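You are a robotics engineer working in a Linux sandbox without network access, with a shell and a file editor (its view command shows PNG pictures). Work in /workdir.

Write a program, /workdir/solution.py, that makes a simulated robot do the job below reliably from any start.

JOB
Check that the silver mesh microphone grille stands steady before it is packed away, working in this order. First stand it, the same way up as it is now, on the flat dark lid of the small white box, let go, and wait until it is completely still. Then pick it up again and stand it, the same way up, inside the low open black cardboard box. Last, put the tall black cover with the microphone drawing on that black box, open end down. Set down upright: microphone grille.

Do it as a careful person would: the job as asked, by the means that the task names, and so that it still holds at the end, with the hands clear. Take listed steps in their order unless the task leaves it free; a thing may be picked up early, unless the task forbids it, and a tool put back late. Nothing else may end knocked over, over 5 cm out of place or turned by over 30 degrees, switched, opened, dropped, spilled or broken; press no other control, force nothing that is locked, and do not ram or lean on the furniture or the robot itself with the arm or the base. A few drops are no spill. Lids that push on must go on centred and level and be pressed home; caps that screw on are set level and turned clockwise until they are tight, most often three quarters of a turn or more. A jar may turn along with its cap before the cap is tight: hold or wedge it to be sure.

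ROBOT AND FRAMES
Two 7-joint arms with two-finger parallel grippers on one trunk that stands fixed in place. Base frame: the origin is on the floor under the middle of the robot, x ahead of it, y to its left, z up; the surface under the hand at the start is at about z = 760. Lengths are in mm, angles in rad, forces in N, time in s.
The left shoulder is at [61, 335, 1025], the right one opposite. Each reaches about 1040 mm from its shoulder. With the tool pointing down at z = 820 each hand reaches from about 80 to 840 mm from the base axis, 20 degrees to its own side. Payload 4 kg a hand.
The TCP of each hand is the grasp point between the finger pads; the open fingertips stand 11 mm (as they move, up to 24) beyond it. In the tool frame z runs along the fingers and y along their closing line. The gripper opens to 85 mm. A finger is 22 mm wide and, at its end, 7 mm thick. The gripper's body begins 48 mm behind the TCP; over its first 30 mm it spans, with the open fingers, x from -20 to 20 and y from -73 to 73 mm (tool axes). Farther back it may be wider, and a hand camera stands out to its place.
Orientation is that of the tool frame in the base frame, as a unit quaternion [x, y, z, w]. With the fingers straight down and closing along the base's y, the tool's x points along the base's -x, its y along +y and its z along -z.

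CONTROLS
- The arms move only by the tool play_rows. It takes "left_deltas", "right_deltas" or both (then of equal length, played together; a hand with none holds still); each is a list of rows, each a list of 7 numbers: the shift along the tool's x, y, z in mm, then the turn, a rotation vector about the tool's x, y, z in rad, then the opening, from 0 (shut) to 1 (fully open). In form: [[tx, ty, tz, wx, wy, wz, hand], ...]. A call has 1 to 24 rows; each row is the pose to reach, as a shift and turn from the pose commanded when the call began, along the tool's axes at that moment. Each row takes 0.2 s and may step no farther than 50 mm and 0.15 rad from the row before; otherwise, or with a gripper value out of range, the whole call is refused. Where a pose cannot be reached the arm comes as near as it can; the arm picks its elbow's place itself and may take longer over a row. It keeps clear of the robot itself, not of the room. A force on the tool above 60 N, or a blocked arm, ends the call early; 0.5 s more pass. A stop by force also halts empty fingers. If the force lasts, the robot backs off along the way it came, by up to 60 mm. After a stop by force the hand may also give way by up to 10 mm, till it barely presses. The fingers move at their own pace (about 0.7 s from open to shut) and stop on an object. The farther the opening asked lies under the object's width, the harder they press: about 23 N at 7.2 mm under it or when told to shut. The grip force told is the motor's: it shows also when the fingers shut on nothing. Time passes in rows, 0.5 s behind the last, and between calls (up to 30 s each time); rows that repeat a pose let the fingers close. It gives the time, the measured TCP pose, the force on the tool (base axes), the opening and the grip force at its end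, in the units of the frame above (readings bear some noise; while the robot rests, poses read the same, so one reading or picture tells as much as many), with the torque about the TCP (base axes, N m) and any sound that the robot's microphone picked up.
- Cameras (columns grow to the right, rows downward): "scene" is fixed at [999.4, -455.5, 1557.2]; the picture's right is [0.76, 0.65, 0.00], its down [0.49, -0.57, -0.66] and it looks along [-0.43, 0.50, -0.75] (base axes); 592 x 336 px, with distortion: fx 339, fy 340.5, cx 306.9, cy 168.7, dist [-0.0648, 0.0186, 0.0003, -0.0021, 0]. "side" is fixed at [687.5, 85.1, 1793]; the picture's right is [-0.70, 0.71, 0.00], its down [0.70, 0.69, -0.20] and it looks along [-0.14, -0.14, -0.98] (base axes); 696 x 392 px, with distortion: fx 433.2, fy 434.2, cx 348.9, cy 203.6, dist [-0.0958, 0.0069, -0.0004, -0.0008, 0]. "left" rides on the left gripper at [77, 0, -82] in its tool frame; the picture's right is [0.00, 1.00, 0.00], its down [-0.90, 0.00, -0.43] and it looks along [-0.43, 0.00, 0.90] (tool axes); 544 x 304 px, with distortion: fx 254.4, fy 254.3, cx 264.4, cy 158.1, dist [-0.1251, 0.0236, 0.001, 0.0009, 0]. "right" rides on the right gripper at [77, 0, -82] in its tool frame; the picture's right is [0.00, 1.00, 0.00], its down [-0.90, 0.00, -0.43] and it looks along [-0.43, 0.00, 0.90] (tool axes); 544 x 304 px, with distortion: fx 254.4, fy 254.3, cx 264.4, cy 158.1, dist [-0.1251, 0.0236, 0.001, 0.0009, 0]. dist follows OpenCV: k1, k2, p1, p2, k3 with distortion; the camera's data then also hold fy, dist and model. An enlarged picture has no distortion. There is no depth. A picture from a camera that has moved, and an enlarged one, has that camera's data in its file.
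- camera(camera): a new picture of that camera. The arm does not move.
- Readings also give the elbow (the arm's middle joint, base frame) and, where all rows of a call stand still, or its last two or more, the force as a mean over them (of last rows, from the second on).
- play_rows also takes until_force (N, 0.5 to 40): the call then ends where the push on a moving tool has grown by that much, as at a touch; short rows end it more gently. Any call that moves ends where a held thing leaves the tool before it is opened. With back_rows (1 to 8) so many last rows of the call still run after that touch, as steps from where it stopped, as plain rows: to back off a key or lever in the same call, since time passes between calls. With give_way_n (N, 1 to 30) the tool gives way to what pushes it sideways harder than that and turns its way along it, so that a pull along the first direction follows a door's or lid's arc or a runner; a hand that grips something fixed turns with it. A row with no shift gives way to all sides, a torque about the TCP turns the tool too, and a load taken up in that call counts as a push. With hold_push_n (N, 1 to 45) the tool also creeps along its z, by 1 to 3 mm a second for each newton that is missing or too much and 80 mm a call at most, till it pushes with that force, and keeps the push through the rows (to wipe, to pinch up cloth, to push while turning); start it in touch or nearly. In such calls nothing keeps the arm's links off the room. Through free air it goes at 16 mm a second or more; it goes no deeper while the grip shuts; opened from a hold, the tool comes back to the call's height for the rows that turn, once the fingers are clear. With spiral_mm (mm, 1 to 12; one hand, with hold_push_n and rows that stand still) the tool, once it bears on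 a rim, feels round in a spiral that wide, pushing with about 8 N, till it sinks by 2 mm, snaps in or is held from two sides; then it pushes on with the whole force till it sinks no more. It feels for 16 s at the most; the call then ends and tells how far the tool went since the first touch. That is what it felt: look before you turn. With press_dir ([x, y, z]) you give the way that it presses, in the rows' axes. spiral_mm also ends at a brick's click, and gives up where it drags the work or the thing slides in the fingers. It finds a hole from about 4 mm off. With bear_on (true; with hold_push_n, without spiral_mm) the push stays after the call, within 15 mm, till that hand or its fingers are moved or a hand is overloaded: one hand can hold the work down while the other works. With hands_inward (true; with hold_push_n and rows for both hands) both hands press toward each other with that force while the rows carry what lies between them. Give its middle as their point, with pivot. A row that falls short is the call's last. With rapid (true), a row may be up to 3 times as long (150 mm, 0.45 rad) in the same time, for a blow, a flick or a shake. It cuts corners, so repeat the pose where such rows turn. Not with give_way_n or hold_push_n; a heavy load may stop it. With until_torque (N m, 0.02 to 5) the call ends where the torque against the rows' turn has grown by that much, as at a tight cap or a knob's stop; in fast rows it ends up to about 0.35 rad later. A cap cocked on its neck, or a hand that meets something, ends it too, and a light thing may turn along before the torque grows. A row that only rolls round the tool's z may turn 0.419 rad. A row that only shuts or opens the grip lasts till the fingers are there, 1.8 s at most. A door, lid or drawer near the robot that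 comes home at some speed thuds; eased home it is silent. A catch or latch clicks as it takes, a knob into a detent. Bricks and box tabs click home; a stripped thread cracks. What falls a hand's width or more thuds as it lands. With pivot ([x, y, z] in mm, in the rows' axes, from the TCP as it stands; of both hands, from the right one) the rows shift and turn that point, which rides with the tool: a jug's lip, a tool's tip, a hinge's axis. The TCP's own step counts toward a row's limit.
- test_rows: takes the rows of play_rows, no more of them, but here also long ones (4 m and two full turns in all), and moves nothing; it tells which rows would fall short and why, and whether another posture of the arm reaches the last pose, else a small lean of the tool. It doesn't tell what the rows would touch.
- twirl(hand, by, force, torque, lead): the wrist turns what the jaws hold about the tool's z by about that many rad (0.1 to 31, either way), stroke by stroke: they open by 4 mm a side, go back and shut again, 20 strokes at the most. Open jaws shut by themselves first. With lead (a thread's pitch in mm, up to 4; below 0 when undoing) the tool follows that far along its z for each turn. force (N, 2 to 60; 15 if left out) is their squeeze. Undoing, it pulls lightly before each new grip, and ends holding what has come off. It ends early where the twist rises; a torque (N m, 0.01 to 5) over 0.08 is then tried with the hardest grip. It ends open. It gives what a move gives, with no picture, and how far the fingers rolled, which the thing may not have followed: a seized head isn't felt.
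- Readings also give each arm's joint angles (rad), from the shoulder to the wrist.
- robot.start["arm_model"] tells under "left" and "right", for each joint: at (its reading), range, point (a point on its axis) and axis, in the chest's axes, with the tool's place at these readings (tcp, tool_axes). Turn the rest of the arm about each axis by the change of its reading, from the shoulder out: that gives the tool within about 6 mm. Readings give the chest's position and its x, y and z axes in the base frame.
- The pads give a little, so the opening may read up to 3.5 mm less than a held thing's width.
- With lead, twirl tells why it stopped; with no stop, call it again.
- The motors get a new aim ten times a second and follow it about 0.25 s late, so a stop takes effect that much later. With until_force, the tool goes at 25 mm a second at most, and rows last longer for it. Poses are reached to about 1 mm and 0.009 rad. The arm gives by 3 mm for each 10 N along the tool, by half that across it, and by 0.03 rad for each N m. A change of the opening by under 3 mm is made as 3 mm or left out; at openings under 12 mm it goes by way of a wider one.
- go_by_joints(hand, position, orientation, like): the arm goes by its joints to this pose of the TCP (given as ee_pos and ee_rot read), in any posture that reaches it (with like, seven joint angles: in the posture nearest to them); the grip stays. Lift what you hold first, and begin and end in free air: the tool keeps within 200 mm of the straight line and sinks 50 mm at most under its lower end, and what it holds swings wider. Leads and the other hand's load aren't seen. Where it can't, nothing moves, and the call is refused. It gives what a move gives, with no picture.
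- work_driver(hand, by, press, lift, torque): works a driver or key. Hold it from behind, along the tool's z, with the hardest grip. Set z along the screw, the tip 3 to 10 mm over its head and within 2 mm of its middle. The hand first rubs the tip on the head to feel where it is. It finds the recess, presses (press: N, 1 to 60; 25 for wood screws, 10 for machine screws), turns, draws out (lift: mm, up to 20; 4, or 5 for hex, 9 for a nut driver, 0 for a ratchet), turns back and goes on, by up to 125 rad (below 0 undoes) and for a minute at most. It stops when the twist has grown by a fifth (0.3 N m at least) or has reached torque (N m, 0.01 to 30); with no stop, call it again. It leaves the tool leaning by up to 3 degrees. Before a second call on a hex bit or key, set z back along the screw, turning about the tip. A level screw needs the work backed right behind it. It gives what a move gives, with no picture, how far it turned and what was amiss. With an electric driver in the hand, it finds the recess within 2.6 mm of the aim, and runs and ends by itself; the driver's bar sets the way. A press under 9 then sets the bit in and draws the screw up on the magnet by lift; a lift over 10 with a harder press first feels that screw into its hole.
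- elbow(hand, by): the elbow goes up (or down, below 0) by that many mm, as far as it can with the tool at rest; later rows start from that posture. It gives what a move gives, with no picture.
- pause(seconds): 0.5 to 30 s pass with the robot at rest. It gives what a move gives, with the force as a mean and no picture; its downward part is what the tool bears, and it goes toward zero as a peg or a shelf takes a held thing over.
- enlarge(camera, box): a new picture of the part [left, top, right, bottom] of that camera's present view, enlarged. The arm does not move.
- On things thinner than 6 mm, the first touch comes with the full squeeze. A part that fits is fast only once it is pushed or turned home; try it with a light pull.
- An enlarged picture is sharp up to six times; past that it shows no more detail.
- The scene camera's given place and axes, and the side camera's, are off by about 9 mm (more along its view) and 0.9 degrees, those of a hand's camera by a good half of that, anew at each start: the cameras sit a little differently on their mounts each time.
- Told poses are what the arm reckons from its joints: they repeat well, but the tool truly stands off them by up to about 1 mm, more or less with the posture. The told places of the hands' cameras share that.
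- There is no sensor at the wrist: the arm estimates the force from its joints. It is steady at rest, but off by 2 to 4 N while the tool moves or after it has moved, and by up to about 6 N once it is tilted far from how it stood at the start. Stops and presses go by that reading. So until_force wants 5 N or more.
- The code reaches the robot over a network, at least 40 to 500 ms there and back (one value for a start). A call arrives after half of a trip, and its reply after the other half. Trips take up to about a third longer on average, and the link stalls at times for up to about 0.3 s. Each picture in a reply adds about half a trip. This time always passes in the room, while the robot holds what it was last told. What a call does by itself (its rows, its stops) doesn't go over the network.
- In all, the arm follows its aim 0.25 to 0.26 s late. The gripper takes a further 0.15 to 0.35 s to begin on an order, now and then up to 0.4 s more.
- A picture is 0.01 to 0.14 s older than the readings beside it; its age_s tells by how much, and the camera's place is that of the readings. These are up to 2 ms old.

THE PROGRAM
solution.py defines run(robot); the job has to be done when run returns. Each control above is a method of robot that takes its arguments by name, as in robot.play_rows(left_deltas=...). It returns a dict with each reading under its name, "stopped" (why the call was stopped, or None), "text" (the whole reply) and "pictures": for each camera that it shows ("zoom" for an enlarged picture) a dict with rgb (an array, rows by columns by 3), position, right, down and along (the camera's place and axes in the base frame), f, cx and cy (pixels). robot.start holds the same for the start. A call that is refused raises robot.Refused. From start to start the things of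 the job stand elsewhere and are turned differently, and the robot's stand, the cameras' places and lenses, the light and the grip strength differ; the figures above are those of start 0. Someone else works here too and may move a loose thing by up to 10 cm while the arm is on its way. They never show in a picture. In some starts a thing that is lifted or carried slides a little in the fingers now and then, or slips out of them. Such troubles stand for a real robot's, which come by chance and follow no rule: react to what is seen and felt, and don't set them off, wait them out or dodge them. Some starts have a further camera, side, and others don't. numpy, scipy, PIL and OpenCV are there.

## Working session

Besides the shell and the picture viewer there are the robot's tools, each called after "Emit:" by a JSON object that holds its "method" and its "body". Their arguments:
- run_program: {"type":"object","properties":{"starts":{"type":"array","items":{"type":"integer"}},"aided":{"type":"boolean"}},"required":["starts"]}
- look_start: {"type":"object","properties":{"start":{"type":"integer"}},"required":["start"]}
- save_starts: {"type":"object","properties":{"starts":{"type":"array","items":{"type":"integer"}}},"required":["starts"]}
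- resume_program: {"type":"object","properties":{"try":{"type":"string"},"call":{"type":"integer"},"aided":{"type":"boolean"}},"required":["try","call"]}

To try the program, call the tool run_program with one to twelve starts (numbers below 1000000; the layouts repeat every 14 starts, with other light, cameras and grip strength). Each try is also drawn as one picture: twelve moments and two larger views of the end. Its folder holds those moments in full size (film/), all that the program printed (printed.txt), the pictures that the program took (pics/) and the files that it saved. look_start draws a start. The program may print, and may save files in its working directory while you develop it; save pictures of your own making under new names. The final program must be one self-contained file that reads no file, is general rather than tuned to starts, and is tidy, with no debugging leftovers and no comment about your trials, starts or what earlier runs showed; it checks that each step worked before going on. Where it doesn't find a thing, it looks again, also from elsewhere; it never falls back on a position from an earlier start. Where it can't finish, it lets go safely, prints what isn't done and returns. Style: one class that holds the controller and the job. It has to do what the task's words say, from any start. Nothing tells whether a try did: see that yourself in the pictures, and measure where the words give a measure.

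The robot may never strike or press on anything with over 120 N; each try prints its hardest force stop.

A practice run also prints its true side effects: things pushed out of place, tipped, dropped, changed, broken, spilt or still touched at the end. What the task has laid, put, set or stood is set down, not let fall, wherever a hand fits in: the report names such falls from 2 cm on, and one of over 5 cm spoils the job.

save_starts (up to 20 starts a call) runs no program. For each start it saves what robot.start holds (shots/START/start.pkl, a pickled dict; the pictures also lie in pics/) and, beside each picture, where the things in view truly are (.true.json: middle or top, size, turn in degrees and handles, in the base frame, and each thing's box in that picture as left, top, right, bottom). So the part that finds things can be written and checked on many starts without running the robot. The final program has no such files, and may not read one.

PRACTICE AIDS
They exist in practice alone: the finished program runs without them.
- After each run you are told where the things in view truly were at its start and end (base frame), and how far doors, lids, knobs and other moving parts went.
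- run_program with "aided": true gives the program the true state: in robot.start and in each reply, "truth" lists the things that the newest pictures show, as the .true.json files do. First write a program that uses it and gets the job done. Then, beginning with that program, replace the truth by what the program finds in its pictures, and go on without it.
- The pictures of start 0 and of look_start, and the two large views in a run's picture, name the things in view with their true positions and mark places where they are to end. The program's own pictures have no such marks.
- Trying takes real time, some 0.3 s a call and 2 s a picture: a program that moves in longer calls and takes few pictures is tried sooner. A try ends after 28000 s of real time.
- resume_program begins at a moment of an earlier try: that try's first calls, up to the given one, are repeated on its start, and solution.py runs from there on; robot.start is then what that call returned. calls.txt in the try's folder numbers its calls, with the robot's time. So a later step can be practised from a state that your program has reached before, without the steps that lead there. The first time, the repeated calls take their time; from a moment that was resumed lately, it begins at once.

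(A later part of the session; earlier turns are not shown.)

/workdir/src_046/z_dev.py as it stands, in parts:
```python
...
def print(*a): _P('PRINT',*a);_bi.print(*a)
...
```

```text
start 86: the program ran to its end; ended at 220 s after 180 calls; force stops 0; side effects: none; picture: runs/049_start86/film.png
truly, at the start (base frame, mm): microphone grille middle [247.0, 193.0, 787.0], turned 7.0 degrees; cable box lid middle [868.0, -88.0, 807.0], turned -112.0 degrees; microphone box top [893.0, 5.0, 764.0], turned -115.0 degrees; microphone box lid middle [496.0, -96.0, 823.0], turned 71.0 degrees; microphone box middle [893.0, 5.0, 785.0], turned -115.0 degrees; earphone case lid middle [430.0, 450.0, 779.0], turned to -0.0 degrees (shut 0.0, open 120.0); mouse pad middle [653.0, 334.0, 761.0], turned -118.0 degrees; earphone case middle [430.0, 450.0, 766.0], turned -90.0 degrees; music keyboard cord middle [621.0, -87.0, 768.0]; computer mouse middle [685.0, 389.0, 786.0], turned -108.0 degrees; sticky note middle [834.0, 301.0, 1002.0], turned -112.0 degrees; right mouse button middle [716.0, 360.0, 786.0], slid to -0.0 (shut 0.0, open 1.0); scroll wheel middle [718.0, 374.0, 790.0], turned to -0.0 degrees (shut 0.0, open 360.0); high g piano key middle [693.0, 100.0, 783.0], turned to -0.0 degrees (shut 0.0, open 4.0); high a piano key middle [681.0, 83.0, 783.0], turned to -0.0 degrees (shut 0.0, open 4.0); left mouse button middle [724.0, 388.0, 789.0], slid to -0.0 (shut 0.0, open 1.0)
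truly, at the end (base frame, mm): microphone grille middle [881.0, 14.0, 791.0], turned 83.0 degrees; cable box lid middle [868.0, -88.0, 807.0], turned -112.0 degrees; microphone box top [896.0, 6.0, 764.0], turned -115.0 degrees; microphone box lid middle [897.0, 6.0, 827.0], turned 65.0 degrees; microphone box middle [896.0, 6.0, 785.0], turned -115.0 degrees; high a piano key middle [681.0, 83.0, 783.0], turned to -0.0 degrees (shut 0.0, open 4.0); high g piano key middle [693.0, 100.0, 783.0], turned to -0.0 degrees (shut 0.0, open 4.0); high b piano key middle [671.0, 63.0, 783.0], turned to -0.0 degrees (shut 0.0, open 4.0); high a sharp piano key middle [697.0, 58.0, 787.0], turned to -0.0 degrees (shut 0.0, open 4.0); high g sharp piano key middle [710.0, 75.0, 787.0], turned to -0.0 degrees (shut 0.0, open 4.0); high f piano key middle [709.0, 114.0, 783.0], turned to -0.0 degrees (shut 0.0, open 4.0); top c piano key middle [662.0, 46.0, 783.0], turned to -0.0 degrees (shut 0.0, open 4.0); high f sharp piano key middle [722.0, 91.0, 787.0], turned to -0.0 degrees (shut 0.0, open 4.0); high e piano key middle [720.0, 129.0, 783.0], turned to -0.0 degrees (shut 0.0, open 4.0); high d piano key middle [730.0, 149.0, 783.0], turned to -0.0 degrees (shut 0.0, open 4.0); high d sharp piano key middle [746.0, 124.0, 787.0], turned to -0.0 degrees (shut 0.0, open 4.0)
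truly, parts that move: earphone case lid turns from 0 (shut) to 120 (open) degrees: -0 at the start, -0 to -0 on the way, -0 at the end; right mouse button slides from 0 (shut) to 1 (open) mm: -0 at the start, -0 to -0 on the way, -0 at the end; scroll wheel turns from 0 (shut) to 360 (open) degrees: -0 at the start, -0 to -0 on the way, -0 at the end; high g piano key turns from 0 (shut) to 4 (open) degrees: -0 at the start, -0 to -0 on the way, -0 at the end; high a piano key turns from 0 (shut) to 4 (open) degrees: -0 at the start, -0 to -0 on the way, -0 at the end; left mouse button slides from 0 (shut) to 1 (open) mm: -0 at the start, -0 to -0 on the way, -0 at the end; high f piano key turns from 0 (shut) to 4 (open) degrees: -0 at the start, -0 to -0 on the way, -0 at the end; top c piano key turns from 0 (shut) to 4 (open) degrees: -0 at the start, -0 to -0 on the way, -0 at the end
Done: the grille stood steady and is packed under its cover.

start 87: the program ran to its end; ended at 214 s after 172 calls; force stops 0; side effects: none; picture: runs/049_start87/film.png
truly, at the start (base frame, mm): microphone grille middle [526.0, 42.0, 787.0], turned -144.0 degrees; cable box lid middle [868.0, -88.0, 807.0], turned -112.0 degrees; microphone box top [893.0, 5.0, 764.0], turned -115.0 degrees; microphone box lid middle [483.0, -177.0, 823.0], turned 164.0 degrees; microphone box middle [893.0, 5.0, 785.0], turned -115.0 degrees; music keyboard cord middle [621.0, -87.0, 768.0]; top c piano key middle [662.0, 46.0, 783.0], turned to -0.0 degrees (shut 0.0, open 4.0); high b piano key middle [671.0, 63.0, 783.0], turned to -0.0 degrees (shut 0.0, open 4.0); high a piano key middle [681.0, 83.0, 783.0], turned to -0.0 degrees (shut 0.0, open 4.0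); high g piano key middle [693.0, 100.0, 783.0], turned to -0.0 degrees (shut 0.0, open 4.0); high f piano key middle [709.0, 114.0, 783.0], turned to -0.0 degrees (shut 0.0, open 4.0); high a sharp piano key middle [697.0, 58.0, 787.0], turned to -0.0 degrees (shut 0.0, open 4.0); earphone case lid middle [430.0, 450.0, 779.0], turned to -0.0 degrees (shut 0.0, open 120.0); sticky note middle [834.0, 301.0, 1002.0], turned -112.0 degrees; high g sharp piano key middle [710.0, 75.0, 787.0], turned to -0.0 degrees (shut 0.0, open 4.0); high e piano key middle [720.0, 129.0, 783.0], turned to -0.0 degrees (shut 0.0, open 4.0)
truly, at the end (base frame, mm): microphone grille middle [882.0, 14.0, 791.0], turned -165.0 degrees; cable box lid middle [868.0, -88.0, 807.0], turned -112.0 degrees; microphone box top [896.0, 7.0, 764.0], turned -115.0 degrees; microphone box lid middle [897.0, 6.0, 827.0], turned -115.0 degrees; microphone box middle [896.0, 7.0, 785.0], turned -115.0 degrees; high a piano key middle [681.0, 83.0, 783.0], turned to -0.0 degrees (shut 0.0, open 4.0); high g piano key middle [693.0, 100.0, 783.0], turned to -0.0 degrees (shut 0.0, open 4.0); high b piano key middle [671.0, 63.0, 783.0], turned to -0.0 degrees (shut 0.0, open 4.0); high a sharp piano key middle [697.0, 58.0, 787.0], turned to -0.0 degrees (shut 0.0, open 4.0); high g sharp piano key middle [710.0, 75.0, 787.0], turned to -0.0 degrees (shut 0.0, open 4.0); top c piano key middle [662.0, 46.0, 783.0], turned to -0.0 degrees (shut 0.0, open 4.0); high f piano key middle [709.0, 114.0, 783.0], turned to -0.0 degrees (shut 0.0, open 4.0); high f sharp piano key middle [722.0, 91.0, 787.0], turned to -0.0 degrees (shut 0.0, open 4.0); high e piano key middle [720.0, 129.0, 783.0], turned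 to -0.0 degrees (shut 0.0, open 4.0); high d piano key middle [730.0, 149.0, 783.0], turned to -0.0 degrees (shut 0.0, open 4.0); high d sharp piano key middle [746.0, 124.0, 787.0], turned to -0.0 degrees (shut 0.0, open 4.0)
truly, parts that move: top c piano key turns from 0 (shut) to 4 (open) degrees: -0 at the start, -0 to -0 on the way, -0 at the end; high b piano key turns from 0 (shut) to 4 (open) degrees: -0 at the start, -0 to -0 on the way, -0 at the end; high a piano key turns from 0 (shut) to 4 (open) degrees: -0 at the start, -0 to -0 on the way, -0 at the end; high g piano key turns from 0 (shut) to 4 (open) degrees: -0 at the start, -0 to -0 on the way, -0 at the end; high f piano key turns from 0 (shut) to 4 (open) degrees: -0 at the start, -0 to -0 on the way, -0 at the end; high a sharp piano key turns from 0 (shut) to 4 (open) degrees: -0 at the start, -0 to -0 on the way, -0 at the end; earphone case lid turns from 0 (shut) to 120 (open) degrees: -0 at the start, -0 to -0 on the way, -0 at the end; high g sharp piano key turns from 0 (shut) to 4 (open) degrees: -0 at the start, -0 to -0 on the way, -0 at the end
Done: the grille stood steady and is packed under its cover.

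start 88: the program ran to its end; ended at 309 s after 176 calls; force stops 0; side effects: none; picture: runs/049_start88/film.png
truly, at the start (base frame, mm): microphone grille middle [356.0, 57.0, 787.0], turned -65.0 degrees; cable box lid middle [918.0, -138.0, 807.0], turned -112.0 degrees; microphone box top [943.0, -45.0, 764.0], turned -115.0 degrees; microphone box lid middle [543.0, -155.0, 823.0], turned 66.0 degrees; microphone box middle [943.0, -45.0, 785.0], turned -115.0 degrees; music keyboard cord middle [671.0, -137.0, 768.0]; top c piano key middle [712.0, -4.0, 783.0], turned to -0.0 degrees (shut 0.0, open 4.0); high b piano key middle [721.0, 13.0, 783.0], turned to -0.0 degrees (shut 0.0, open 4.0); high a piano key middle [731.0, 33.0, 783.0], turned to -0.0 degrees (shut 0.0, open 4.0); high g piano key middle [743.0, 50.0, 783.0], turned to -0.0 degrees (shut 0.0, open 4.0); earphone case lid middle [480.0, 400.0, 779.0], turned to -0.0 degrees (shut 0.0, open 120.0); high a sharp piano key middle [747.0, 8.0, 787.0], turned to -0.0 degrees (shut 0.0, open 4.0); high f piano key middle [759.0, 64.0, 783.0], turned to -0.0 degrees (shut 0.0, open 4.0); high g sharp piano key middle [760.0, 25.0, 787.0], turned to -0.0 degrees (shut 0.0, open 4.0); earphone case middle [480.0, 400.0, 766.0], turned -90.0 degrees; high e piano key middle [770.0, 79.0, 783.0], turned to -0.0 degrees (shut 0.0, open 4.0)
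truly, at the end (base frame, mm): microphone grille middle [932.0, -38.0, 791.0], turned 8.0 degrees; cable box lid middle [918.0, -138.0, 807.0], turned -112.0 degrees; microphone box top [946.0, -44.0, 764.0], turned -115.0 degrees; microphone box lid middle [947.0, -45.0, 827.0], turned 65.0 degrees; microphone box middle [946.0, -44.0, 785.0], turned -115.0 degrees; high a piano key middle [731.0, 33.0, 783.0], turned to -0.0 degrees (shut 0.0, open 4.0); high b piano key middle [721.0, 13.0, 783.0], turned to -0.0 degrees (shut 0.0, open 4.0); high g piano key middle [743.0, 50.0, 783.0], turned to -0.0 degrees (shut 0.0, open 4.0); top c piano key middle [712.0, -4.0, 783.0], turned to -0.0 degrees (shut 0.0, open 4.0); high f piano key middle [759.0, 64.0, 783.0], turned to -0.0 degrees (shut 0.0, open 4.0); high a sharp piano key middle [747.0, 8.0, 787.0], turned to -0.0 degrees (shut 0.0, open 4.0); high g sharp piano key middle [760.0, 25.0, 787.0], turned to -0.0 degrees (shut 0.0, open 4.0); high e piano key middle [770.0, 79.0, 783.0], turned to -0.0 degrees (shut 0.0, open 4.0); high f sharp piano key middle [772.0, 41.0, 787.0], turned to -0.0 degrees (shut 0.0, open 4.0); high d piano key middle [780.0, 99.0, 783.0], turned to -0.0 degrees (shut 0.0, open 4.0); high d sharp piano key middle [796.0, 74.0, 787.0], turned to -0.0 degrees (shut 0.0, open 4.0)
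truly, parts that move: top c piano key turns from 0 (shut) to 4 (open) degrees: -0 at the start, -0 to -0 on the way, -0 at the end; high b piano key turns from 0 (shut) to 4 (open) degrees: -0 at the start, -0 to -0 on the way, -0 at the end; high a piano key turns from 0 (shut) to 4 (open) degrees: -0 at the start, -0 to -0 on the way, -0 at the end; high g piano key turns from 0 (shut) to 4 (open) degrees: -0 at the start, -0 to -0 on the way, -0 at the end; earphone case lid turns from 0 (shut) to 120 (open) degrees: -0 at the start, -0 to -0 on the way, -0 at the end; high a sharp piano key turns from 0 (shut) to 4 (open) degrees: -0 at the start, -0 to -0 on the way, -0 at the end; high f piano key turns from 0 (shut) to 4 (open) degrees: -0 at the start, -0 to -0 on the way, -0 at the end; high g sharp piano key turns from 0 (shut) to 4 (open) degrees: -0 at the start, -0 to -0 on the way, -0 at the end
Done: the grille stood steady and is packed under its cover.

start 89: the program ran to its end; ended at 253 s after 174 calls; force stops 0; side effects: none; picture: runs/049_start89/film.png
truly, at the start (base frame, mm): microphone grille middle [298.0, 124.0, 787.0], turned 59.0 degrees; cable box lid middle [868.0, -88.0, 807.0], turned -112.0 degrees; microphone box top [893.0, 5.0, 764.0], turned -115.0 degrees; microphone box lid middle [474.0, -152.0, 823.0], turned 165.0 degrees; microphone box middle [893.0, 5.0, 785.0], turned -115.0 degrees; high a piano key middle [681.0, 83.0, 783.0], turned to -0.0 degrees (shut 0.0, open 4.0); high g piano key middle [693.0, 100.0, 783.0], turned to -0.0 degrees (shut 0.0, open 4.0); high b piano key middle [671.0, 63.0, 783.0], turned to -0.0 degrees (shut 0.0, open 4.0); top c piano key middle [662.0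, 46.0, 783.0], turned to -0.0 degrees (shut 0.0, open 4.0); high f piano key middle [709.0, 114.0, 783.0], turned to -0.0 degrees (shut 0.0, open 4.0); high e piano key middle [720.0, 129.0, 783.0], turned to -0.0 degrees (shut 0.0, open 4.0); high d piano key middle [730.0, 149.0, 783.0], turned to -0.0 degrees (shut 0.0, open 4.0); mouse pad middle [653.0, 334.0, 761.0], turned -118.0 degrees; high a sharp piano key middle [697.0, 58.0, 787.0], turned to -0.0 degrees (shut 0.0, open 4.0); high g sharp piano key middle [710.0, 75.0, 787.0], turned to -0.0 degrees (shut 0.0, open 4.0); high f sharp piano key middle [722.0, 91.0, 787.0], turned to -0.0 degrees (shut 0.0, open 4.0)
truly, at the end (base frame, mm): microphone grille middle [882.0, 13.0, 791.0], turned 137.0 degrees; cable box lid middle [868.0, -88.0, 807.0], turned -112.0 degrees; microphone box top [896.0, 7.0, 764.0], turned -115.0 degrees; microphone box lid middle [896.0, 7.0, 827.0], turned -115.0 degrees; microphone box middle [896.0, 7.0, 785.0], turned -115.0 degrees; high a piano key middle [681.0, 83.0, 783.0], turned to -0.0 degrees (shut 0.0, open 4.0); high g piano key middle [693.0, 100.0, 783.0], turned to -0.0 degrees (shut 0.0, open 4.0); high b piano key middle [671.0, 63.0, 783.0], turned to -0.0 degrees (shut 0.0, open 4.0); high a sharp piano key middle [697.0, 58.0, 787.0], turned to -0.0 degrees (shut 0.0, open 4.0); high g sharp piano key middle [710.0, 75.0, 787.0], turned to -0.0 degrees (shut 0.0, open 4.0); high f piano key middle [709.0, 114.0, 783.0], turned to -0.0 degrees (shut 0.0, open 4.0); top c piano key middle [662.0, 46.0, 783.0], turned to -0.0 degrees (shut 0.0, open 4.0); high f sharp piano key middle [722.0, 91.0, 787.0], turned to -0.0 degrees (shut 0.0, open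 4.0); high e piano key middle [720.0, 129.0, 783.0], turned to -0.0 degrees (shut 0.0, open 4.0); high d piano key middle [730.0, 149.0, 783.0], turned to -0.0 degrees (shut 0.0, open 4.0); high d sharp piano key middle [746.0, 124.0, 787.0], turned to -0.0 degrees (shut 0.0, open 4.0)
truly, parts that move: high a piano key turns from 0 (shut) to 4 (open) degrees: -0 at the start, -0 to -0 on the way, -0 at the end; high g piano key turns from 0 (shut) to 4 (open) degrees: -0 at the start, -0 to -0 on the way, -0 at the end; high b piano key turns from 0 (shut) to 4 (open) degrees: -0 at the start, -0 to -0 on the way, -0 at the end; top c piano key turns from 0 (shut) to 4 (open) degrees: -0 at the start, -0 to -0 on the way, -0 at the end; high f piano key turns from 0 (shut) to 4 (open) degrees: -0 at the start, -0 to -0 on the way, -0 at the end; high e piano key turns from 0 (shut) to 4 (open) degrees: -0 at the start, -0 to -0 on the way, -0 at the end; high d piano key turns from 0 (shut) to 4 (open) degrees: -0 at the start, -0 to -0 on the way, -0 at the end; high a sharp piano key turns from 0 (shut) to 4 (open) degrees: -0 at the start, -0 to -0 on the way, -0 at the end
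Done: the grille stood steady and is packed under its cover.

start 90: the program ran to its end; ended at 239 s after 182 calls; force stops 0; side effects: none; picture: runs/049_start90/film.png
truly, at the start (base frame, mm): microphone grille middle [333.0, -107.0, 787.0], turned -171.0 degrees; cable box lid middle [868.0, -138.0, 807.0], turned -112.0 degrees; microphone box top [893.0, -45.0, 764.0], turned -115.0 degrees; microphone box lid middle [471.0, -168.0, 823.0], turned 78.0 degrees; microphone box middle [893.0, -45.0, 785.0], turned -115.0 degrees; music keyboard cord middle [621.0, -137.0, 768.0]; top c piano key middle [662.0, -4.0, 783.0], turned to -0.0 degrees (shut 0.0, open 4.0); high b piano key middle [671.0, 13.0, 783.0], turned to -0.0 degrees (shut 0.0, open 4.0); high a piano key middle [681.0, 33.0, 783.0], turned to -0.0 degrees (shut 0.0, open 4.0); high g piano key middle [693.0, 50.0, 783.0], turned to -0.0 degrees (shut 0.0, open 4.0); high a sharp piano key middle [697.0, 8.0, 787.0], turned to -0.0 degrees (shut 0.0, open 4.0); high f piano key middle [709.0, 64.0, 783.0], turned to -0.0 degrees (shut 0.0, open 4.0); high g sharp piano key middle [710.0, 25.0, 787.0], turned to -0.0 degrees (shut 0.0, open 4.0); high e piano key middle [720.0, 79.0, 783.0], turned to -0.0 degrees (shut 0.0, open 4.0); high f sharp piano key middle [722.0, 41.0, 787.0], turned to -0.0 degrees (shut 0.0, open 4.0); high d piano key middle [730.0, 99.0, 783.0], turned to -0.0 degrees (shut 0.0, open 4.0)
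truly, at the end (base frame, mm): microphone grille middle [881.0, -37.0, 791.0], turned -111.0 degrees; cable box lid middle [868.0, -137.0, 807.0], turned -112.0 degrees; microphone box top [895.0, -43.0, 764.0], turned -115.0 degrees; microphone box lid middle [896.0, -43.0, 827.0], turned 64.0 degrees; microphone box middle [895.0, -43.0, 785.0], turned -115.0 degrees; high a piano key middle [681.0, 33.0, 783.0], turned to -0.0 degrees (shut 0.0, open 4.0); high g piano key middle [693.0, 50.0, 783.0], turned to -0.0 degrees (shut 0.0, open 4.0); high b piano key middle [671.0, 13.0, 783.0], turned to -0.0 degrees (shut 0.0, open 4.0); high a sharp piano key middle [697.0, 8.0, 787.0], turned to -0.0 degrees (shut 0.0, open 4.0); high g sharp piano key middle [710.0, 25.0, 787.0], turned to -0.0 degrees (shut 0.0, open 4.0); top c piano key middle [662.0, -4.0, 783.0], turned to -0.0 degrees (shut 0.0, open 4.0); high f piano key middle [709.0, 64.0, 783.0], turned to -0.0 degrees (shut 0.0, open 4.0); high f sharp piano key middle [722.0, 41.0, 787.0], turned to -0.0 degrees (shut 0.0, open 4.0); high e piano key middle [720.0, 79.0, 783.0], turned to -0.0 degrees (shut 0.0, open 4.0); high d piano key middle [730.0, 99.0, 783.0], turned to -0.0 degrees (shut 0.0, open 4.0); high d sharp piano key middle [746.0, 74.0, 787.0], turned to -0.0 degrees (shut 0.0, open 4.0)
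truly, parts that move: top c piano key turns from 0 (shut) to 4 (open) degrees: -0 at the start, -0 to -0 on the way, -0 at the end; high b piano key turns from 0 (shut) to 4 (open) degrees: -0 at the start, -0 to -0 on the way, -0 at the end; high a piano key turns from 0 (shut) to 4 (open) degrees: -0 at the start, -0 to -0 on the way, -0 at the end; high g piano key turns from 0 (shut) to 4 (open) degrees: -0 at the start, -0 to -0 on the way, -0 at the end; high a sharp piano key turns from 0 (shut) to 4 (open) degrees: -0 at the start, -0 to -0 on the way, -0 at the end; high f piano key turns from 0 (shut) to 4 (open) degrees: -0 at the start, -0 to -0 on the way, -0 at the end; high g sharp piano key turns from 0 (shut) to 4 (open) degrees: -0 at the start, -0 to -0 on the way, -0 at the end; high e piano key turns from 0 (shut) to 4 (open) degrees: -0 at the start, -0 to -0 on the way, -0 at the end
Done: the grille stood steady and is packed under its cover.

start 91: the program ran to its end; ended at 222 s after 178 calls; force stops 0; side effects: none; picture: runs/049_start91/film.png
truly, at the start (base frame, mm): microphone grille middle [483.0, 86.0, 787.0], turned -92.0 degrees; cable box lid middle [868.0, -88.0, 807.0], turned -112.0 degrees; microphone box top [893.0, 5.0, 764.0], turned -115.0 degrees; microphone box lid middle [478.0, -66.0, 823.0], turned -152.0 degrees; microphone box middle [893.0, 5.0, 785.0], turned -115.0 degrees; earphone case lid middle [430.0, 450.0, 779.0], turned to -0.0 degrees (shut 0.0, open 120.0); mouse pad middle [653.0, 334.0, 761.0], turned -118.0 degrees; earphone case middle [430.0, 450.0, 766.0], turned -90.0 degrees; music keyboard cord middle [621.0, -87.0, 768.0]; sticky note middle [834.0, 301.0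, 1002.0], turned -112.0 degrees; computer mouse middle [685.0, 389.0, 786.0], turned -108.0 degrees; high g piano key middle [693.0, 100.0, 783.0], turned to -0.0 degrees (shut 0.0, open 4.0); high a piano key middle [681.0, 83.0, 783.0], turned to -0.0 degrees (shut 0.0, open 4.0); right mouse button middle [716.0, 360.0, 786.0], slid to -0.0 (shut 0.0, open 1.0); high f piano key middle [709.0, 114.0, 783.0], turned to -0.0 degrees (shut 0.0, open 4.0); scroll wheel middle [718.0, 374.0, 790.0], turned to -0.0 degrees (shut 0.0, open 360.0)
truly, at the end (base frame, mm): microphone grille middle [882.0, 14.0, 791.0], turned -54.0 degrees; cable box lid middle [868.0, -88.0, 807.0], turned -112.0 degrees; microphone box top [895.0, 7.0, 764.0], turned -115.0 degrees; microphone box lid middle [896.0, 6.0, 827.0], turned -115.0 degrees; microphone box middle [895.0, 7.0, 785.0], turned -115.0 degrees; high a piano key middle [681.0, 83.0, 783.0], turned to -0.0 degrees (shut 0.0, open 4.0); high g piano key middle [693.0, 100.0, 783.0], turned to -0.0 degrees (shut 0.0, open 4.0); high b piano key middle [671.0, 63.0, 783.0], turned to -0.0 degrees (shut 0.0, open 4.0); high a sharp piano key middle [697.0, 58.0, 787.0], turned to -0.0 degrees (shut 0.0, open 4.0); high g sharp piano key middle [710.0, 75.0, 787.0], turned to -0.0 degrees (shut 0.0, open 4.0); top c piano key middle [662.0, 46.0, 783.0], turned to -0.0 degrees (shut 0.0, open 4.0); high f piano key middle [709.0, 114.0, 783.0], turned to -0.0 degrees (shut 0.0, open 4.0); high f sharp piano key middle [722.0, 91.0, 787.0], turned to -0.0 degrees (shut 0.0, open 4.0); high e piano key middle [720.0, 129.0, 783.0], turned to -0.0 degrees (shut 0.0, open 4.0); high d piano key middle [730.0, 149.0, 783.0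], turned to -0.0 degrees (shut 0.0, open 4.0); high d sharp piano key middle [746.0, 124.0, 787.0], turned to -0.0 degrees (shut 0.0, open 4.0)
truly, parts that move: earphone case lid turns from 0 (shut) to 120 (open) degrees: -0 at the start, -0 to -0 on the way, -0 at the end; high g piano key turns from 0 (shut) to 4 (open) degrees: -0 at the start, -0 to -0 on the way, -0 at the end; high a piano key turns from 0 (shut) to 4 (open) degrees: -0 at the start, -0 to -0 on the way, -0 at the end; right mouse button slides from 0 (shut) to 1 (open) mm: -0 at the start, -0 to -0 on the way, -0 at the end; high f piano key turns from 0 (shut) to 4 (open) degrees: -0 at the start, -0 to -0 on the way, -0 at the end; scroll wheel turns from 0 (shut) to 360 (open) degrees: -0 at the start, -0 to -0 on the way, -0 at the end; high b piano key turns from 0 (shut) to 4 (open) degrees: -0 at the start, -0 to -0 on the way, -0 at the end; top c piano key turns from 0 (shut) to 4 (open) degrees: -0 at the start, -0 to -0 on the way, -0 at the end
Done: the grille stood steady and is packed under its cover.
```

```bash
cd /workdir; cp solution.py solution_final_b.py; cp -r src src_049; python stages.py 049; for s in 82 83; do echo == $s; grep -n -i "left the tool\|stopped" runs/049_start$s/calls.txt | cut -c1-200 | head; done; sed -n 1,12p runs/049_start83/calls.txt | cut -c1-200
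```

```text
runs/049_start80 wait 123.4 2
runs/049_start81 wait 152.3 2
runs/049_start82 wait 301.4 4
runs/049_start83 wait 440.4 4
runs/049_start84 wait 126.6 2
runs/049_start85 wait 124.8 2
runs/049_start86 wait 121.5 2
runs/049_start87 wait 114.5 2
runs/049_start88 wait 158.6 2
runs/049_start89 wait 131.3 2
runs/049_start90 wait 125.3 2
runs/049_start91 wait 118.3 2
== 82
== 83
1 2.3 s play_rows
2 3.2 s play_rows
3 7.4 s go_by_joints
4 7.6 s camera
5 11.2 s go_by_joints
6 11.4 s camera
7 18.3 s go_by_joints
8 18.5 s camera
9 23.4 s go_by_joints
10 23.7 s camera
11 27.1 s go_by_joints
12 27.3 s camera
```

View /workdir/v/stages_049.png

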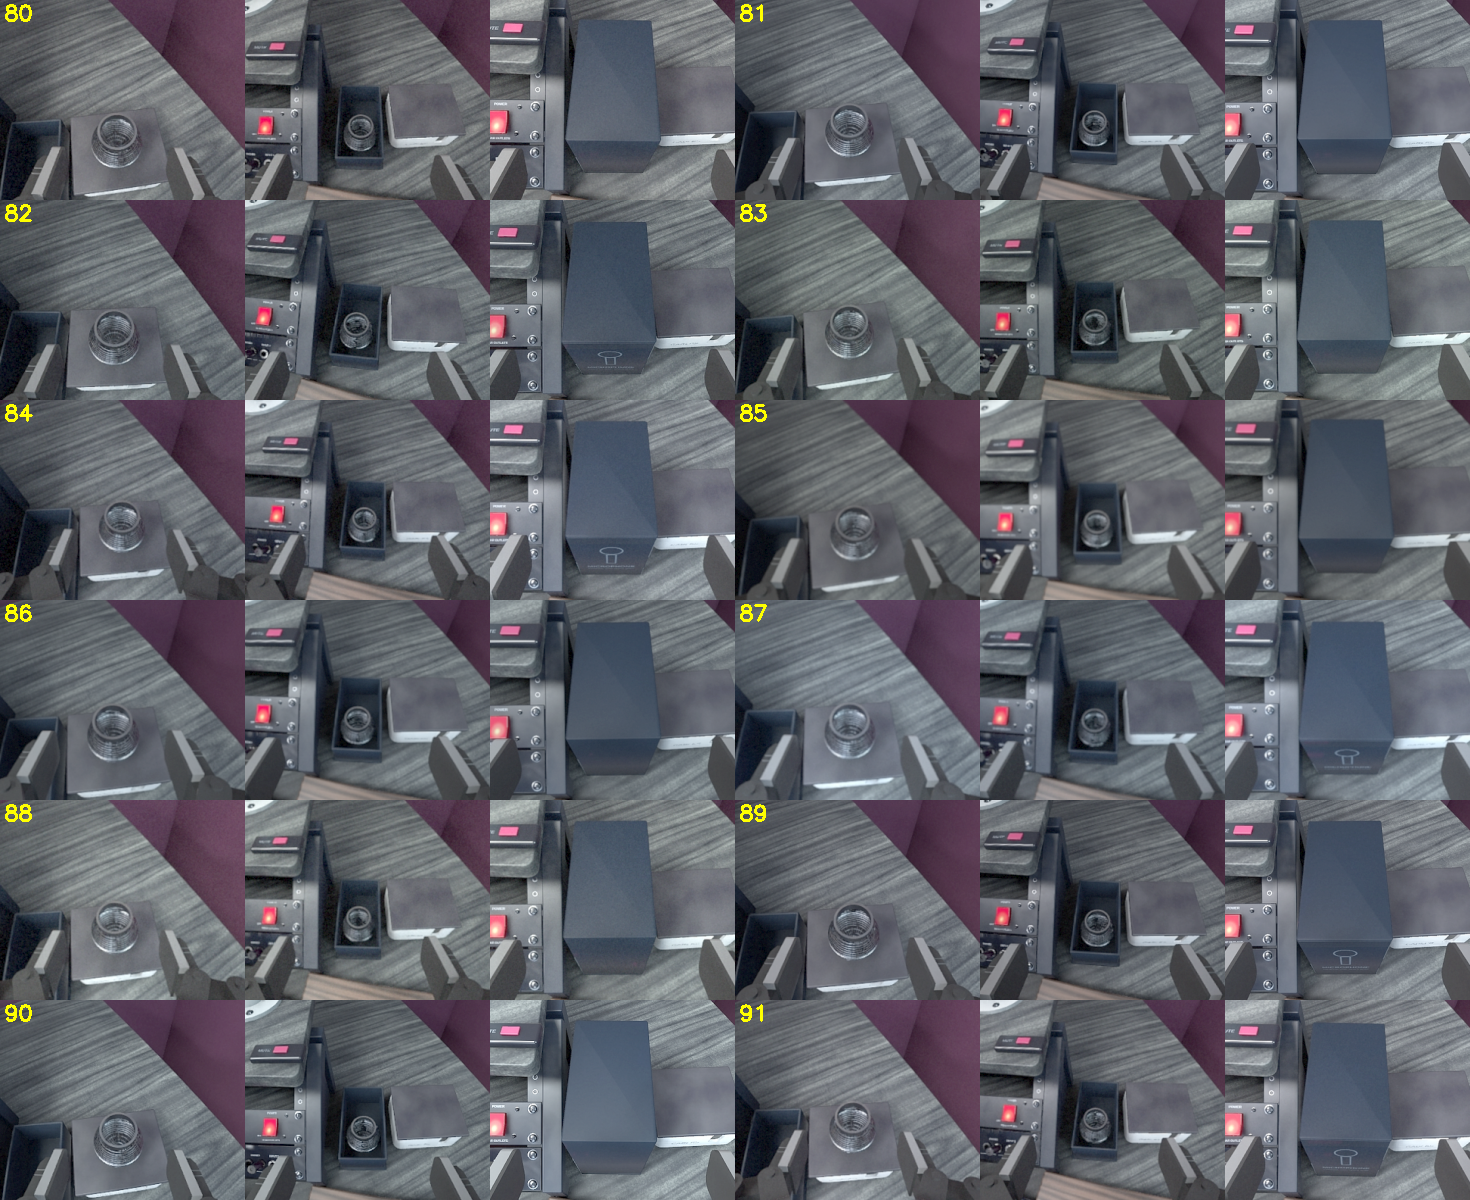

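View /workdir/runs/049_start83/film.png

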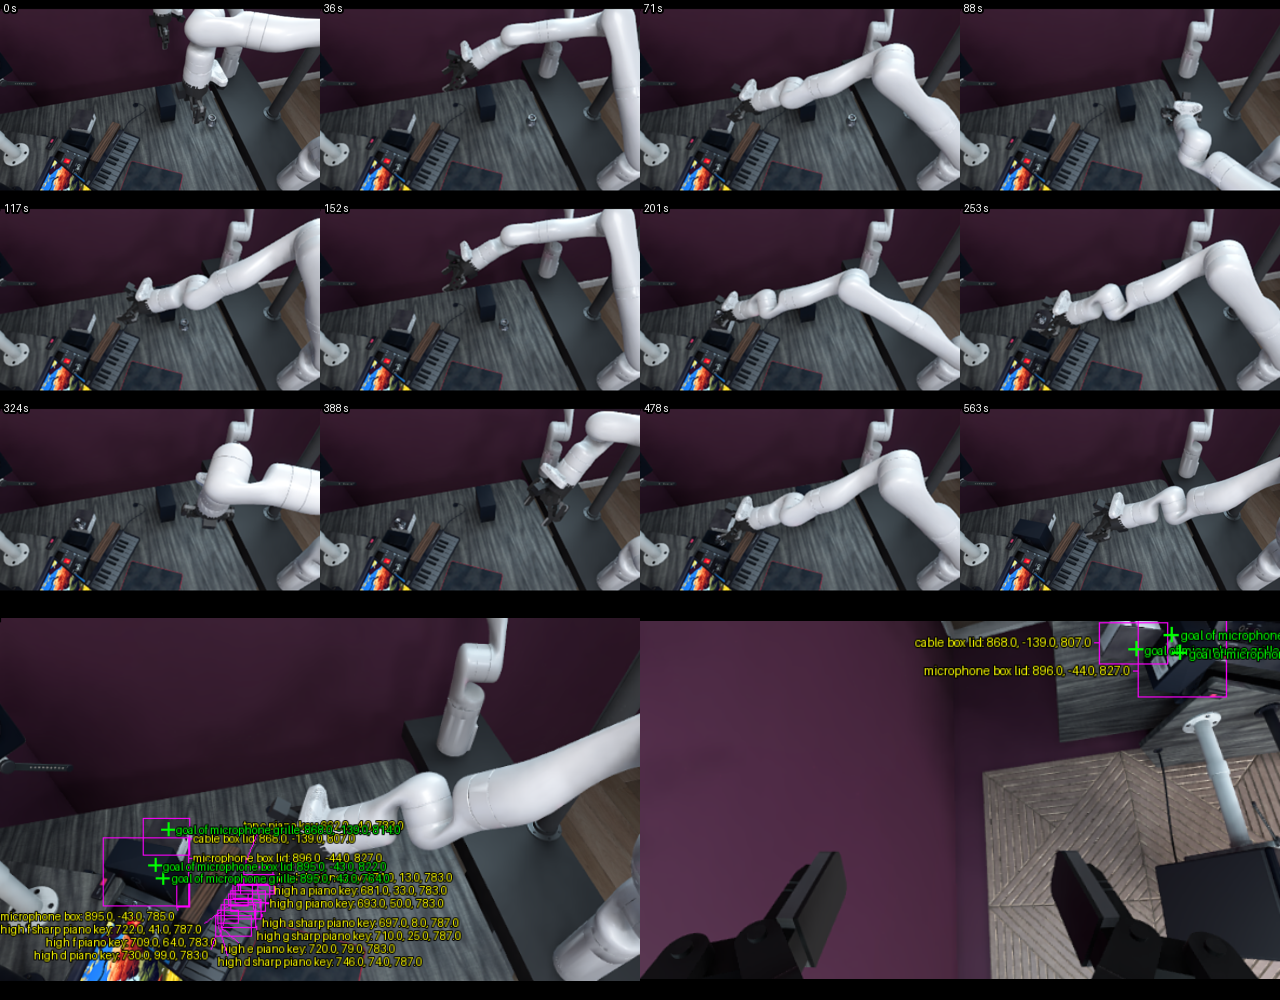

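```bash
cd /workdir && for s in 82 83; do echo == $s; grep -n "pause" runs/049_start$s/calls.txt | tr '\n' ';'; echo; python - <<E
import json,glob,numpy as np
fs=sorted(glob.glob('runs/049_start$s/pics/*.json'))
print(len(fs),[ (f.split('/')[-1][:-5],np.round(json.load(open(f))['position']).astype(int).tolist()) for f in fs if 'left' in f][:60])
E
done
```

```text
== 82
66:66 134.1 s pause;69:69 138.1 s pause;91:91 166.3 s pause;164:164 297.3 s pause;167:167 301.4 s pause;268:268 415.3 s pause;274:274 422.0 s pause;
146 [('000_left', [411, 239, 1127]), ('005_left', [405, 109, 1193]), ('007_left', [388, 6, 1190]), ('010_left', [396, 136, 1179]), ('013_left', [618, -128, 1129]), ('015_left', [585, 48, 1151]), ('018_left', [618, -128, 1129]), ('022_left', [585, 48, 1151]), ('026_left', [396, 136, 1179]), ('030_left', [405, 109, 1192]), ('035_left', [756, 12, 1049]), ('037_left', [756, 12, 1049]), ('044_left', [540, -5, 1091]), ('049_left', [358, 250, 1064]), ('083_left', [804, -6, 1013]), ('087_left', [804, -6, 1013]), ('092_left', [775, 95, 1050]), ('096_left', [795, -2, 1064]), ('118_left', [777, 95, 1049]), ('125_left', [406, 109, 1193]), ('128_left', [390, 7, 1191]), ('130_left', [395, 137, 1179]), ('133_left', [618, -128, 1130]), ('135_left', [585, 47, 1150]), ('139_left', [805, 56, 1065]), ('143_left', [756, 16, 1050]), ('145_left', [756, 16, 1050]), ('151_left', [539, -2, 1091]), ('156_left', [405, 109, 1193]), ('158_left', [390, 6, 1190]), ('160_left', [395, 137, 1179]), ('163_left', [618, -128, 1130]), ('165_left', [585, 47, 1151]), ('169_left', [804, 55, 1065]), ('195_left', [807, -8, 1014]), ('199_left', [807, -8, 1014]), ('203_left', [794, -4, 1065]), ('227_left', [777, 94, 1049]), ('229_left', [777, 94, 1049]), ('230_left', [777, 94, 1049]), ('234_left', [778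, 94, 1050]), ('240_left', [539, -3, 1091]), ('247_left', [526, -17, 971]), ('249_left', [526, -17, 971]), ('253_left', [526, -17, 982]), ('257_left', [527, -17, 1006]), ('260_left', [527, -17, 1006]), ('264_left', [653, -65, 1007]), ('267_left', [653, -65, 1006]), ('273_left', [645, -60, 1071]), ('276_left', [645, -60, 1070]), ('279_left', [645, -60, 1070]), ('282_left', [746, 47, 1066]), ('285_left', [746, 47, 1066]), ('290_left', [787, 73, 1027]), ('300_left', [819, 91, 1002]), ('305_left', [820, 92, 972])]
== 83
52:52 106.8 s pause;112:112 207.4 s pause;113:113 210.1 s pause;116:116 214.0 s pause;138:138 239.2 s pause;143:143 246.3 s pause;175:175 306.7 s pause;247:247 436.3 s pause;250:250 440.4 s pause;349:349 552.4 s pause;
176 [('000_left', [370, 104, 1161]), ('005_left', [404, 109, 1192]), ('007_left', [389, 6, 1191]), ('010_left', [394, 136, 1179]), ('013_left', [617, -128, 1130]), ('015_left', [584, 48, 1151]), ('018_left', [616, -128, 1129]), ('022_left', [617, -128, 1129]), ('026_left', [394, 136, 1179]), ('030_left', [389, 7, 1191]), ('035_left', [759, -76, 1049]), ('037_left', [759, -76, 1049]), ('044_left', [478, -39, 1090]), ('048_left', [310, 68, 1064]), ('074_left', [758, -75, 1050]), ('076_left', [758, -75, 1050]), ('083_left', [478, -37, 1091]), ('087_left', [404, 109, 1192]), ('090_left', [388, 7, 1190]), ('092_left', [394, 136, 1178]), ('095_left', [617, -128, 1129]), ('097_left', [584, 47, 1149]), ('101_left', [401, 66, 1064]), ('137_left', [809, -104, 1016]), ('141_left', [809, -104, 1016]), ('145_left', [778, 4, 1050]), ('149_left', [792, -104, 1065]), ('171_left', [780, 5, 1049]), ('178_left', [405, 108, 1192]), ('180_left', [389, 7, 1190]), ('183_left', [395, 136, 1178]), ('185_left', [617, -128, 1129]), ('187_left', [585, 48, 1150]), ('191_left',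 [794, -88, 1065]), ('211_left', [779, 6, 1049]), ('218_left', [405, 108, 1193]), ('220_left', [389, 6, 1190]), ('222_left', [395, 136, 1178]), ('224_left', [617, -128, 1129]), ('227_left', [584, 47, 1150]), ('230_left', [797, -63, 1065]), ('234_left', [758, -76, 1049]), ('236_left', [758, -75, 1049]), ('242_left', [477, -37, 1090]), ('246_left', [405, 108, 1193]), ('248_left', [390, 7, 1190]), ('251_left', [396, 137, 1179]), ('253_left', [617, -128, 1129]), ('255_left', [584, 48, 1151]), ('258_left', [801, -56, 1065]), ('284_left', [805, -101, 1014]), ('287_left', [805, -101, 1014]), ('291_left', [792, -105, 1064]), ('316_left', [780, 7, 1050]), ('318_left', [780, 6, 1050]), ('320_left', [780, 6, 1050]), ('323_left', [779, 6, 1050]), ('329_left', [477, -38, 1090]), ('335_left', [478, -57, 970]), ('337_left', [478, -57, 971])]
```

Emit:
{"method": "run_program", "body": {"starts": [92,93,94,95,96,97,98,99,100,101,102,103]}}

```text
start 92: the program ran to its end; ended at 249 s after 174 calls; force stops 0; side effects: none; picture: runs/050_start92/film.png
truly, at the start (base frame, mm): microphone grille middle [427.0, 273.0, 787.0], turned 162.0 degrees; cable box lid middle [918.0, -38.0, 807.0], turned -112.0 degrees; microphone box top [943.0, 55.0, 764.0], turned -115.0 degrees; microphone box lid middle [550.0, 43.0, 823.0], turned 99.0 degrees; microphone box middle [943.0, 55.0, 785.0], turned -115.0 degrees; earphone case lid middle [480.0, 500.0, 779.0], turned to -0.0 degrees (shut 0.0, open 120.0); earphone case middle [480.0, 500.0, 766.0], turned -90.0 degrees; music keyboard cord middle [671.0, -37.0, 768.0]; mouse pad middle [703.0, 384.0, 761.0], turned -118.0 degrees; sticky note middle [884.0, 351.0, 1002.0], turned -112.0 degrees
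truly, at the end (base frame, mm): microphone grille middle [936.0, 64.0, 791.0], turned -159.0 degrees; cable box lid middle [918.0, -38.0, 807.0], turned -112.0 degrees; microphone box top [947.0, 57.0, 764.0], turned -115.0 degrees; microphone box lid middle [948.0, 56.0, 827.0], turned 65.0 degrees; microphone box middle [947.0, 57.0, 785.0], turned -115.0 degrees; high a piano key middle [731.0, 133.0, 783.0], turned to -0.0 degrees (shut 0.0, open 4.0); high b piano key middle [721.0, 113.0, 783.0], turned to -0.0 degrees (shut 0.0, open 4.0); high g piano key middle [743.0, 150.0, 783.0], turned to -0.0 degrees (shut 0.0, open 4.0); top c piano key middle [712.0, 96.0, 783.0], turned to -0.0 degrees (shut 0.0, open 4.0); high f piano key middle [759.0, 164.0, 783.0], turned to -0.0 degrees (shut 0.0, open 4.0); high a sharp piano key middle [747.0, 108.0, 787.0], turned to -0.0 degrees (shut 0.0, open 4.0); high g sharp piano key middle [760.0, 125.0, 787.0], turned to -0.0 degrees (shut 0.0, open 4.0); high e piano key middle [770.0, 179.0, 783.0], turned to -0.0 degrees (shut 0.0, open 4.0); high f sharp piano key middle [772.0, 141.0, 787.0], turned to -0.0 degrees (shut 0.0, open 4.0); high d piano key middle [780.0, 199.0, 783.0], turned to -0.0 degrees (shut 0.0, open 4.0); high d sharp piano key middle [796.0, 174.0, 787.0], turned to -0.0 degrees (shut 0.0, open 4.0)
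truly, parts that move: earphone case lid turns from 0 (shut) to 120 (open) degrees: -0 at the start, -0 to -0 on the way, -0 at the end; top c piano key turns from 0 (shut) to 4 (open) degrees: -0 at the start, -0 to -0 on the way, -0 at the end; high b piano key turns from 0 (shut) to 4 (open) degrees: -0 at the start, -0 to -0 on the way, -0 at the end; high a piano key turns from 0 (shut) to 4 (open) degrees: -0 at the start, -0 to -0 on the way, -0 at the end; high g piano key turns from 0 (shut) to 4 (open) degrees: -0 at the start, -0 to -0 on the way, -0 at the end; high a sharp piano key turns from 0 (shut) to 4 (open) degrees: -0 at the start, -0 to -0 on the way, -0 at the end; high g sharp piano key turns from 0 (shut) to 4 (open) degrees: -0 at the start, -0 to -0 on the way, -0 at the end; high f sharp piano key turns from 0 (shut) to 4 (open) degrees: -0 at the start, -0 to -0 on the way, -0 at the end
Done: the grille stood steady and is packed under its cover.

start 93: the program ran to its end; ended at 317 s after 181 calls; force stops 0; side effects: none; picture: runs/050_start93/film.png
truly, at the start (base frame, mm): microphone grille middle [411.0, 166.0, 787.0], turned 38.0 degrees; cable box lid middle [868.0, -88.0, 807.0], turned -112.0 degrees; microphone box top [893.0, 5.0, 764.0], turned -115.0 degrees; microphone box lid middle [473.0, -135.0, 823.0], turned 152.0 degrees; microphone box middle [893.0, 5.0, 785.0], turned -115.0 degrees; earphone case lid middle [430.0, 450.0, 779.0], turned to -0.0 degrees (shut 0.0, open 120.0); mouse pad middle [653.0, 334.0, 761.0], turned -118.0 degrees; earphone case middle [430.0, 450.0, 766.0], turned -90.0 degrees; music keyboard cord middle [621.0, -87.0, 768.0]; sticky note middle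 [834.0, 301.0, 1002.0], turned -112.0 degrees; computer mouse middle [685.0, 389.0, 786.0], turned -108.0 degrees; high g piano key middle [693.0, 100.0, 783.0], turned to -0.0 degrees (shut 0.0, open 4.0); right mouse button middle [716.0, 360.0, 786.0], slid to -0.0 (shut 0.0, open 1.0); high a piano key middle [681.0, 83.0, 783.0], turned to -0.0 degrees (shut 0.0, open 4.0); high f piano key middle [709.0, 114.0, 783.0], turned to -0.0 degrees (shut 0.0, open 4.0); scroll wheel middle [718.0, 374.0, 790.0], turned to -0.0 degrees (shut 0.0, open 360.0)
truly, at the end (base frame, mm): microphone grille middle [881.0, 13.0, 791.0], turned 87.0 degrees; cable box lid middle [868.0, -88.0, 807.0], turned -112.0 degrees; microphone box top [895.0, 6.0, 764.0], turned -115.0 degrees; microphone box lid middle [896.0, 6.0, 827.0], turned -115.0 degrees; microphone box middle [895.0, 6.0, 785.0], turned -115.0 degrees; high a piano key middle [681.0, 83.0, 783.0], turned to -0.0 degrees (shut 0.0, open 4.0); high g piano key middle [693.0, 100.0, 783.0], turned to -0.0 degrees (shut 0.0, open 4.0); high b piano key middle [671.0, 63.0, 783.0], turned to -0.0 degrees (shut 0.0, open 4.0); high a sharp piano key middle [697.0, 58.0, 787.0], turned to -0.0 degrees (shut 0.0, open 4.0); high g sharp piano key middle [710.0, 75.0, 787.0], turned to -0.0 degrees (shut 0.0, open 4.0); high f piano key middle [709.0, 114.0, 783.0], turned to -0.0 degrees (shut 0.0, open 4.0); top c piano key middle [662.0, 46.0, 783.0], turned to -0.0 degrees (shut 0.0, open 4.0); high f sharp piano key middle [722.0, 91.0, 787.0], turned to -0.0 degrees (shut 0.0, open 4.0); high e piano key middle [720.0, 129.0, 783.0], turned to -0.0 degrees (shut 0.0, open 4.0); high d piano key middle [730.0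, 149.0, 783.0], turned to -0.0 degrees (shut 0.0, open 4.0); high d sharp piano key middle [746.0, 124.0, 787.0], turned to -0.0 degrees (shut 0.0, open 4.0)
truly, parts that move: earphone case lid turns from 0 (shut) to 120 (open) degrees: -0 at the start, -0 to -0 on the way, -0 at the end; high g piano key turns from 0 (shut) to 4 (open) degrees: -0 at the start, -0 to -0 on the way, -0 at the end; right mouse button slides from 0 (shut) to 1 (open) mm: -0 at the start, -0 to -0 on the way, -0 at the end; high a piano key turns from 0 (shut) to 4 (open) degrees: -0 at the start, -0 to -0 on the way, -0 at the end; high f piano key turns from 0 (shut) to 4 (open) degrees: -0 at the start, -0 to -0 on the way, -0 at the end; scroll wheel turns from 0 (shut) to 360 (open) degrees: -0 at the start, -0 to -0 on the way, -0 at the end; high b piano key turns from 0 (shut) to 4 (open) degrees: -0 at the start, -0 to -0 on the way, -0 at the end; top c piano key turns from 0 (shut) to 4 (open) degrees: -0 at the start, -0 to -0 on the way, -0 at the end
Done: the grille stood steady and is packed under its cover.

start 94: the program ran to its end; ended at 285 s after 181 calls; force stops 0; side effects: none; picture: runs/050_start94/film.png
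truly, at the start (base frame, mm): microphone grille middle [384.0, 81.0, 787.0], turned 144.0 degrees; cable box lid middle [868.0, -138.0, 807.0], turned -112.0 degrees; microphone box top [893.0, -45.0, 764.0], turned -115.0 degrees; microphone box lid middle [485.0, -84.0, 823.0], turned -8.0 degrees; microphone box middle [893.0, -45.0, 785.0], turned -115.0 degrees; top c piano key middle [662.0, -4.0, 783.0], turned to -0.0 degrees (shut 0.0, open 4.0); high b piano key middle [671.0, 13.0, 783.0], turned to -0.0 degrees (shut 0.0, open 4.0); high a piano key middle [681.0, 33.0, 783.0], turned to -0.0 degrees (shut 0.0, open 4.0); high g piano key middle [693.0, 50.0, 783.0], turned to -0.0 degrees (shut 0.0, open 4.0); high f piano key middle [709.0, 64.0, 783.0], turned to -0.0 degrees (shut 0.0, open 4.0); high a sharp piano key middle [697.0, 8.0, 787.0], turned to -0.0 degrees (shut 0.0, open 4.0); high g sharp piano key middle [710.0, 25.0, 787.0], turned to -0.0 degrees (shut 0.0, open 4.0); high e piano key middle [720.0, 79.0, 783.0], turned to -0.0 degrees (shut 0.0, open 4.0); high f sharp piano key middle [722.0, 41.0, 787.0], turned to -0.0 degrees (shut 0.0, open 4.0); high d piano key middle [730.0, 99.0, 783.0], turned to -0.0 degrees (shut 0.0, open 4.0); music keyboard cord middle [621.0, -137.0, 768.0]
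truly, at the end (base frame, mm): microphone grille middle [882.0, -36.0, 791.0], turned -156.0 degrees; cable box lid middle [868.0, -138.0, 807.0], turned -112.0 degrees; microphone box top [896.0, -44.0, 764.0], turned -115.0 degrees; microphone box lid middle [896.0, -44.0, 827.0], turned 65.0 degrees; microphone box middle [896.0, -44.0, 785.0], turned -115.0 degrees; high a piano key middle [681.0, 33.0, 783.0], turned to -0.0 degrees (shut 0.0, open 4.0); high g piano key middle [693.0, 50.0, 783.0], turned to -0.0 degrees (shut 0.0, open 4.0); high b piano key middle [671.0, 13.0, 783.0], turned to -0.0 degrees (shut 0.0, open 4.0); high a sharp piano key middle [697.0, 8.0, 787.0], turned to -0.0 degrees (shut 0.0, open 4.0); high g sharp piano key middle [710.0, 25.0, 787.0], turned to -0.0 degrees (shut 0.0, open 4.0); top c piano key middle [662.0, -4.0, 783.0], turned to -0.0 degrees (shut 0.0, open 4.0); high f piano key middle [709.0, 64.0, 783.0], turned to -0.0 degrees (shut 0.0, open 4.0); high f sharp piano key middle [722.0, 41.0, 787.0], turned to -0.0 degrees (shut 0.0, open 4.0); high e piano key middle [720.0, 79.0, 783.0], turned to -0.0 degrees (shut 0.0, open 4.0); high d piano key middle [730.0, 99.0, 783.0], turned to -0.0 degrees (shut 0.0, open 4.0); high d sharp piano key middle [746.0, 74.0, 787.0], turned to -0.0 degrees (shut 0.0, open 4.0)
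truly, parts that move: top c piano key turns from 0 (shut) to 4 (open) degrees: -0 at the start, -0 to -0 on the way, -0 at the end; high b piano key turns from 0 (shut) to 4 (open) degrees: -0 at the start, -0 to -0 on the way, -0 at the end; high a piano key turns from 0 (shut) to 4 (open) degrees: -0 at the start, -0 to -0 on the way, -0 at the end; high g piano key turns from 0 (shut) to 4 (open) degrees: -0 at the start, -0 to -0 on the way, -0 at the end; high f piano key turns from 0 (shut) to 4 (open) degrees: -0 at the start, -0 to -0 on the way, -0 at the end; high a sharp piano key turns from 0 (shut) to 4 (open) degrees: -0 at the start, -0 to -0 on the way, -0 at the end; high g sharp piano key turns from 0 (shut) to 4 (open) degrees: -0 at the start, -0 to -0 on the way, -0 at the end; high e piano key turns from 0 (shut) to 4 (open) degrees: -0 at the start, -0 to -0 on the way, -0 at the end
Done: the grille stood steady and is packed under its cover.

start 95: the program ran to its end; ended at 283 s after 177 calls; force stops 0; side effects: none; picture: runs/050_start95/film.png
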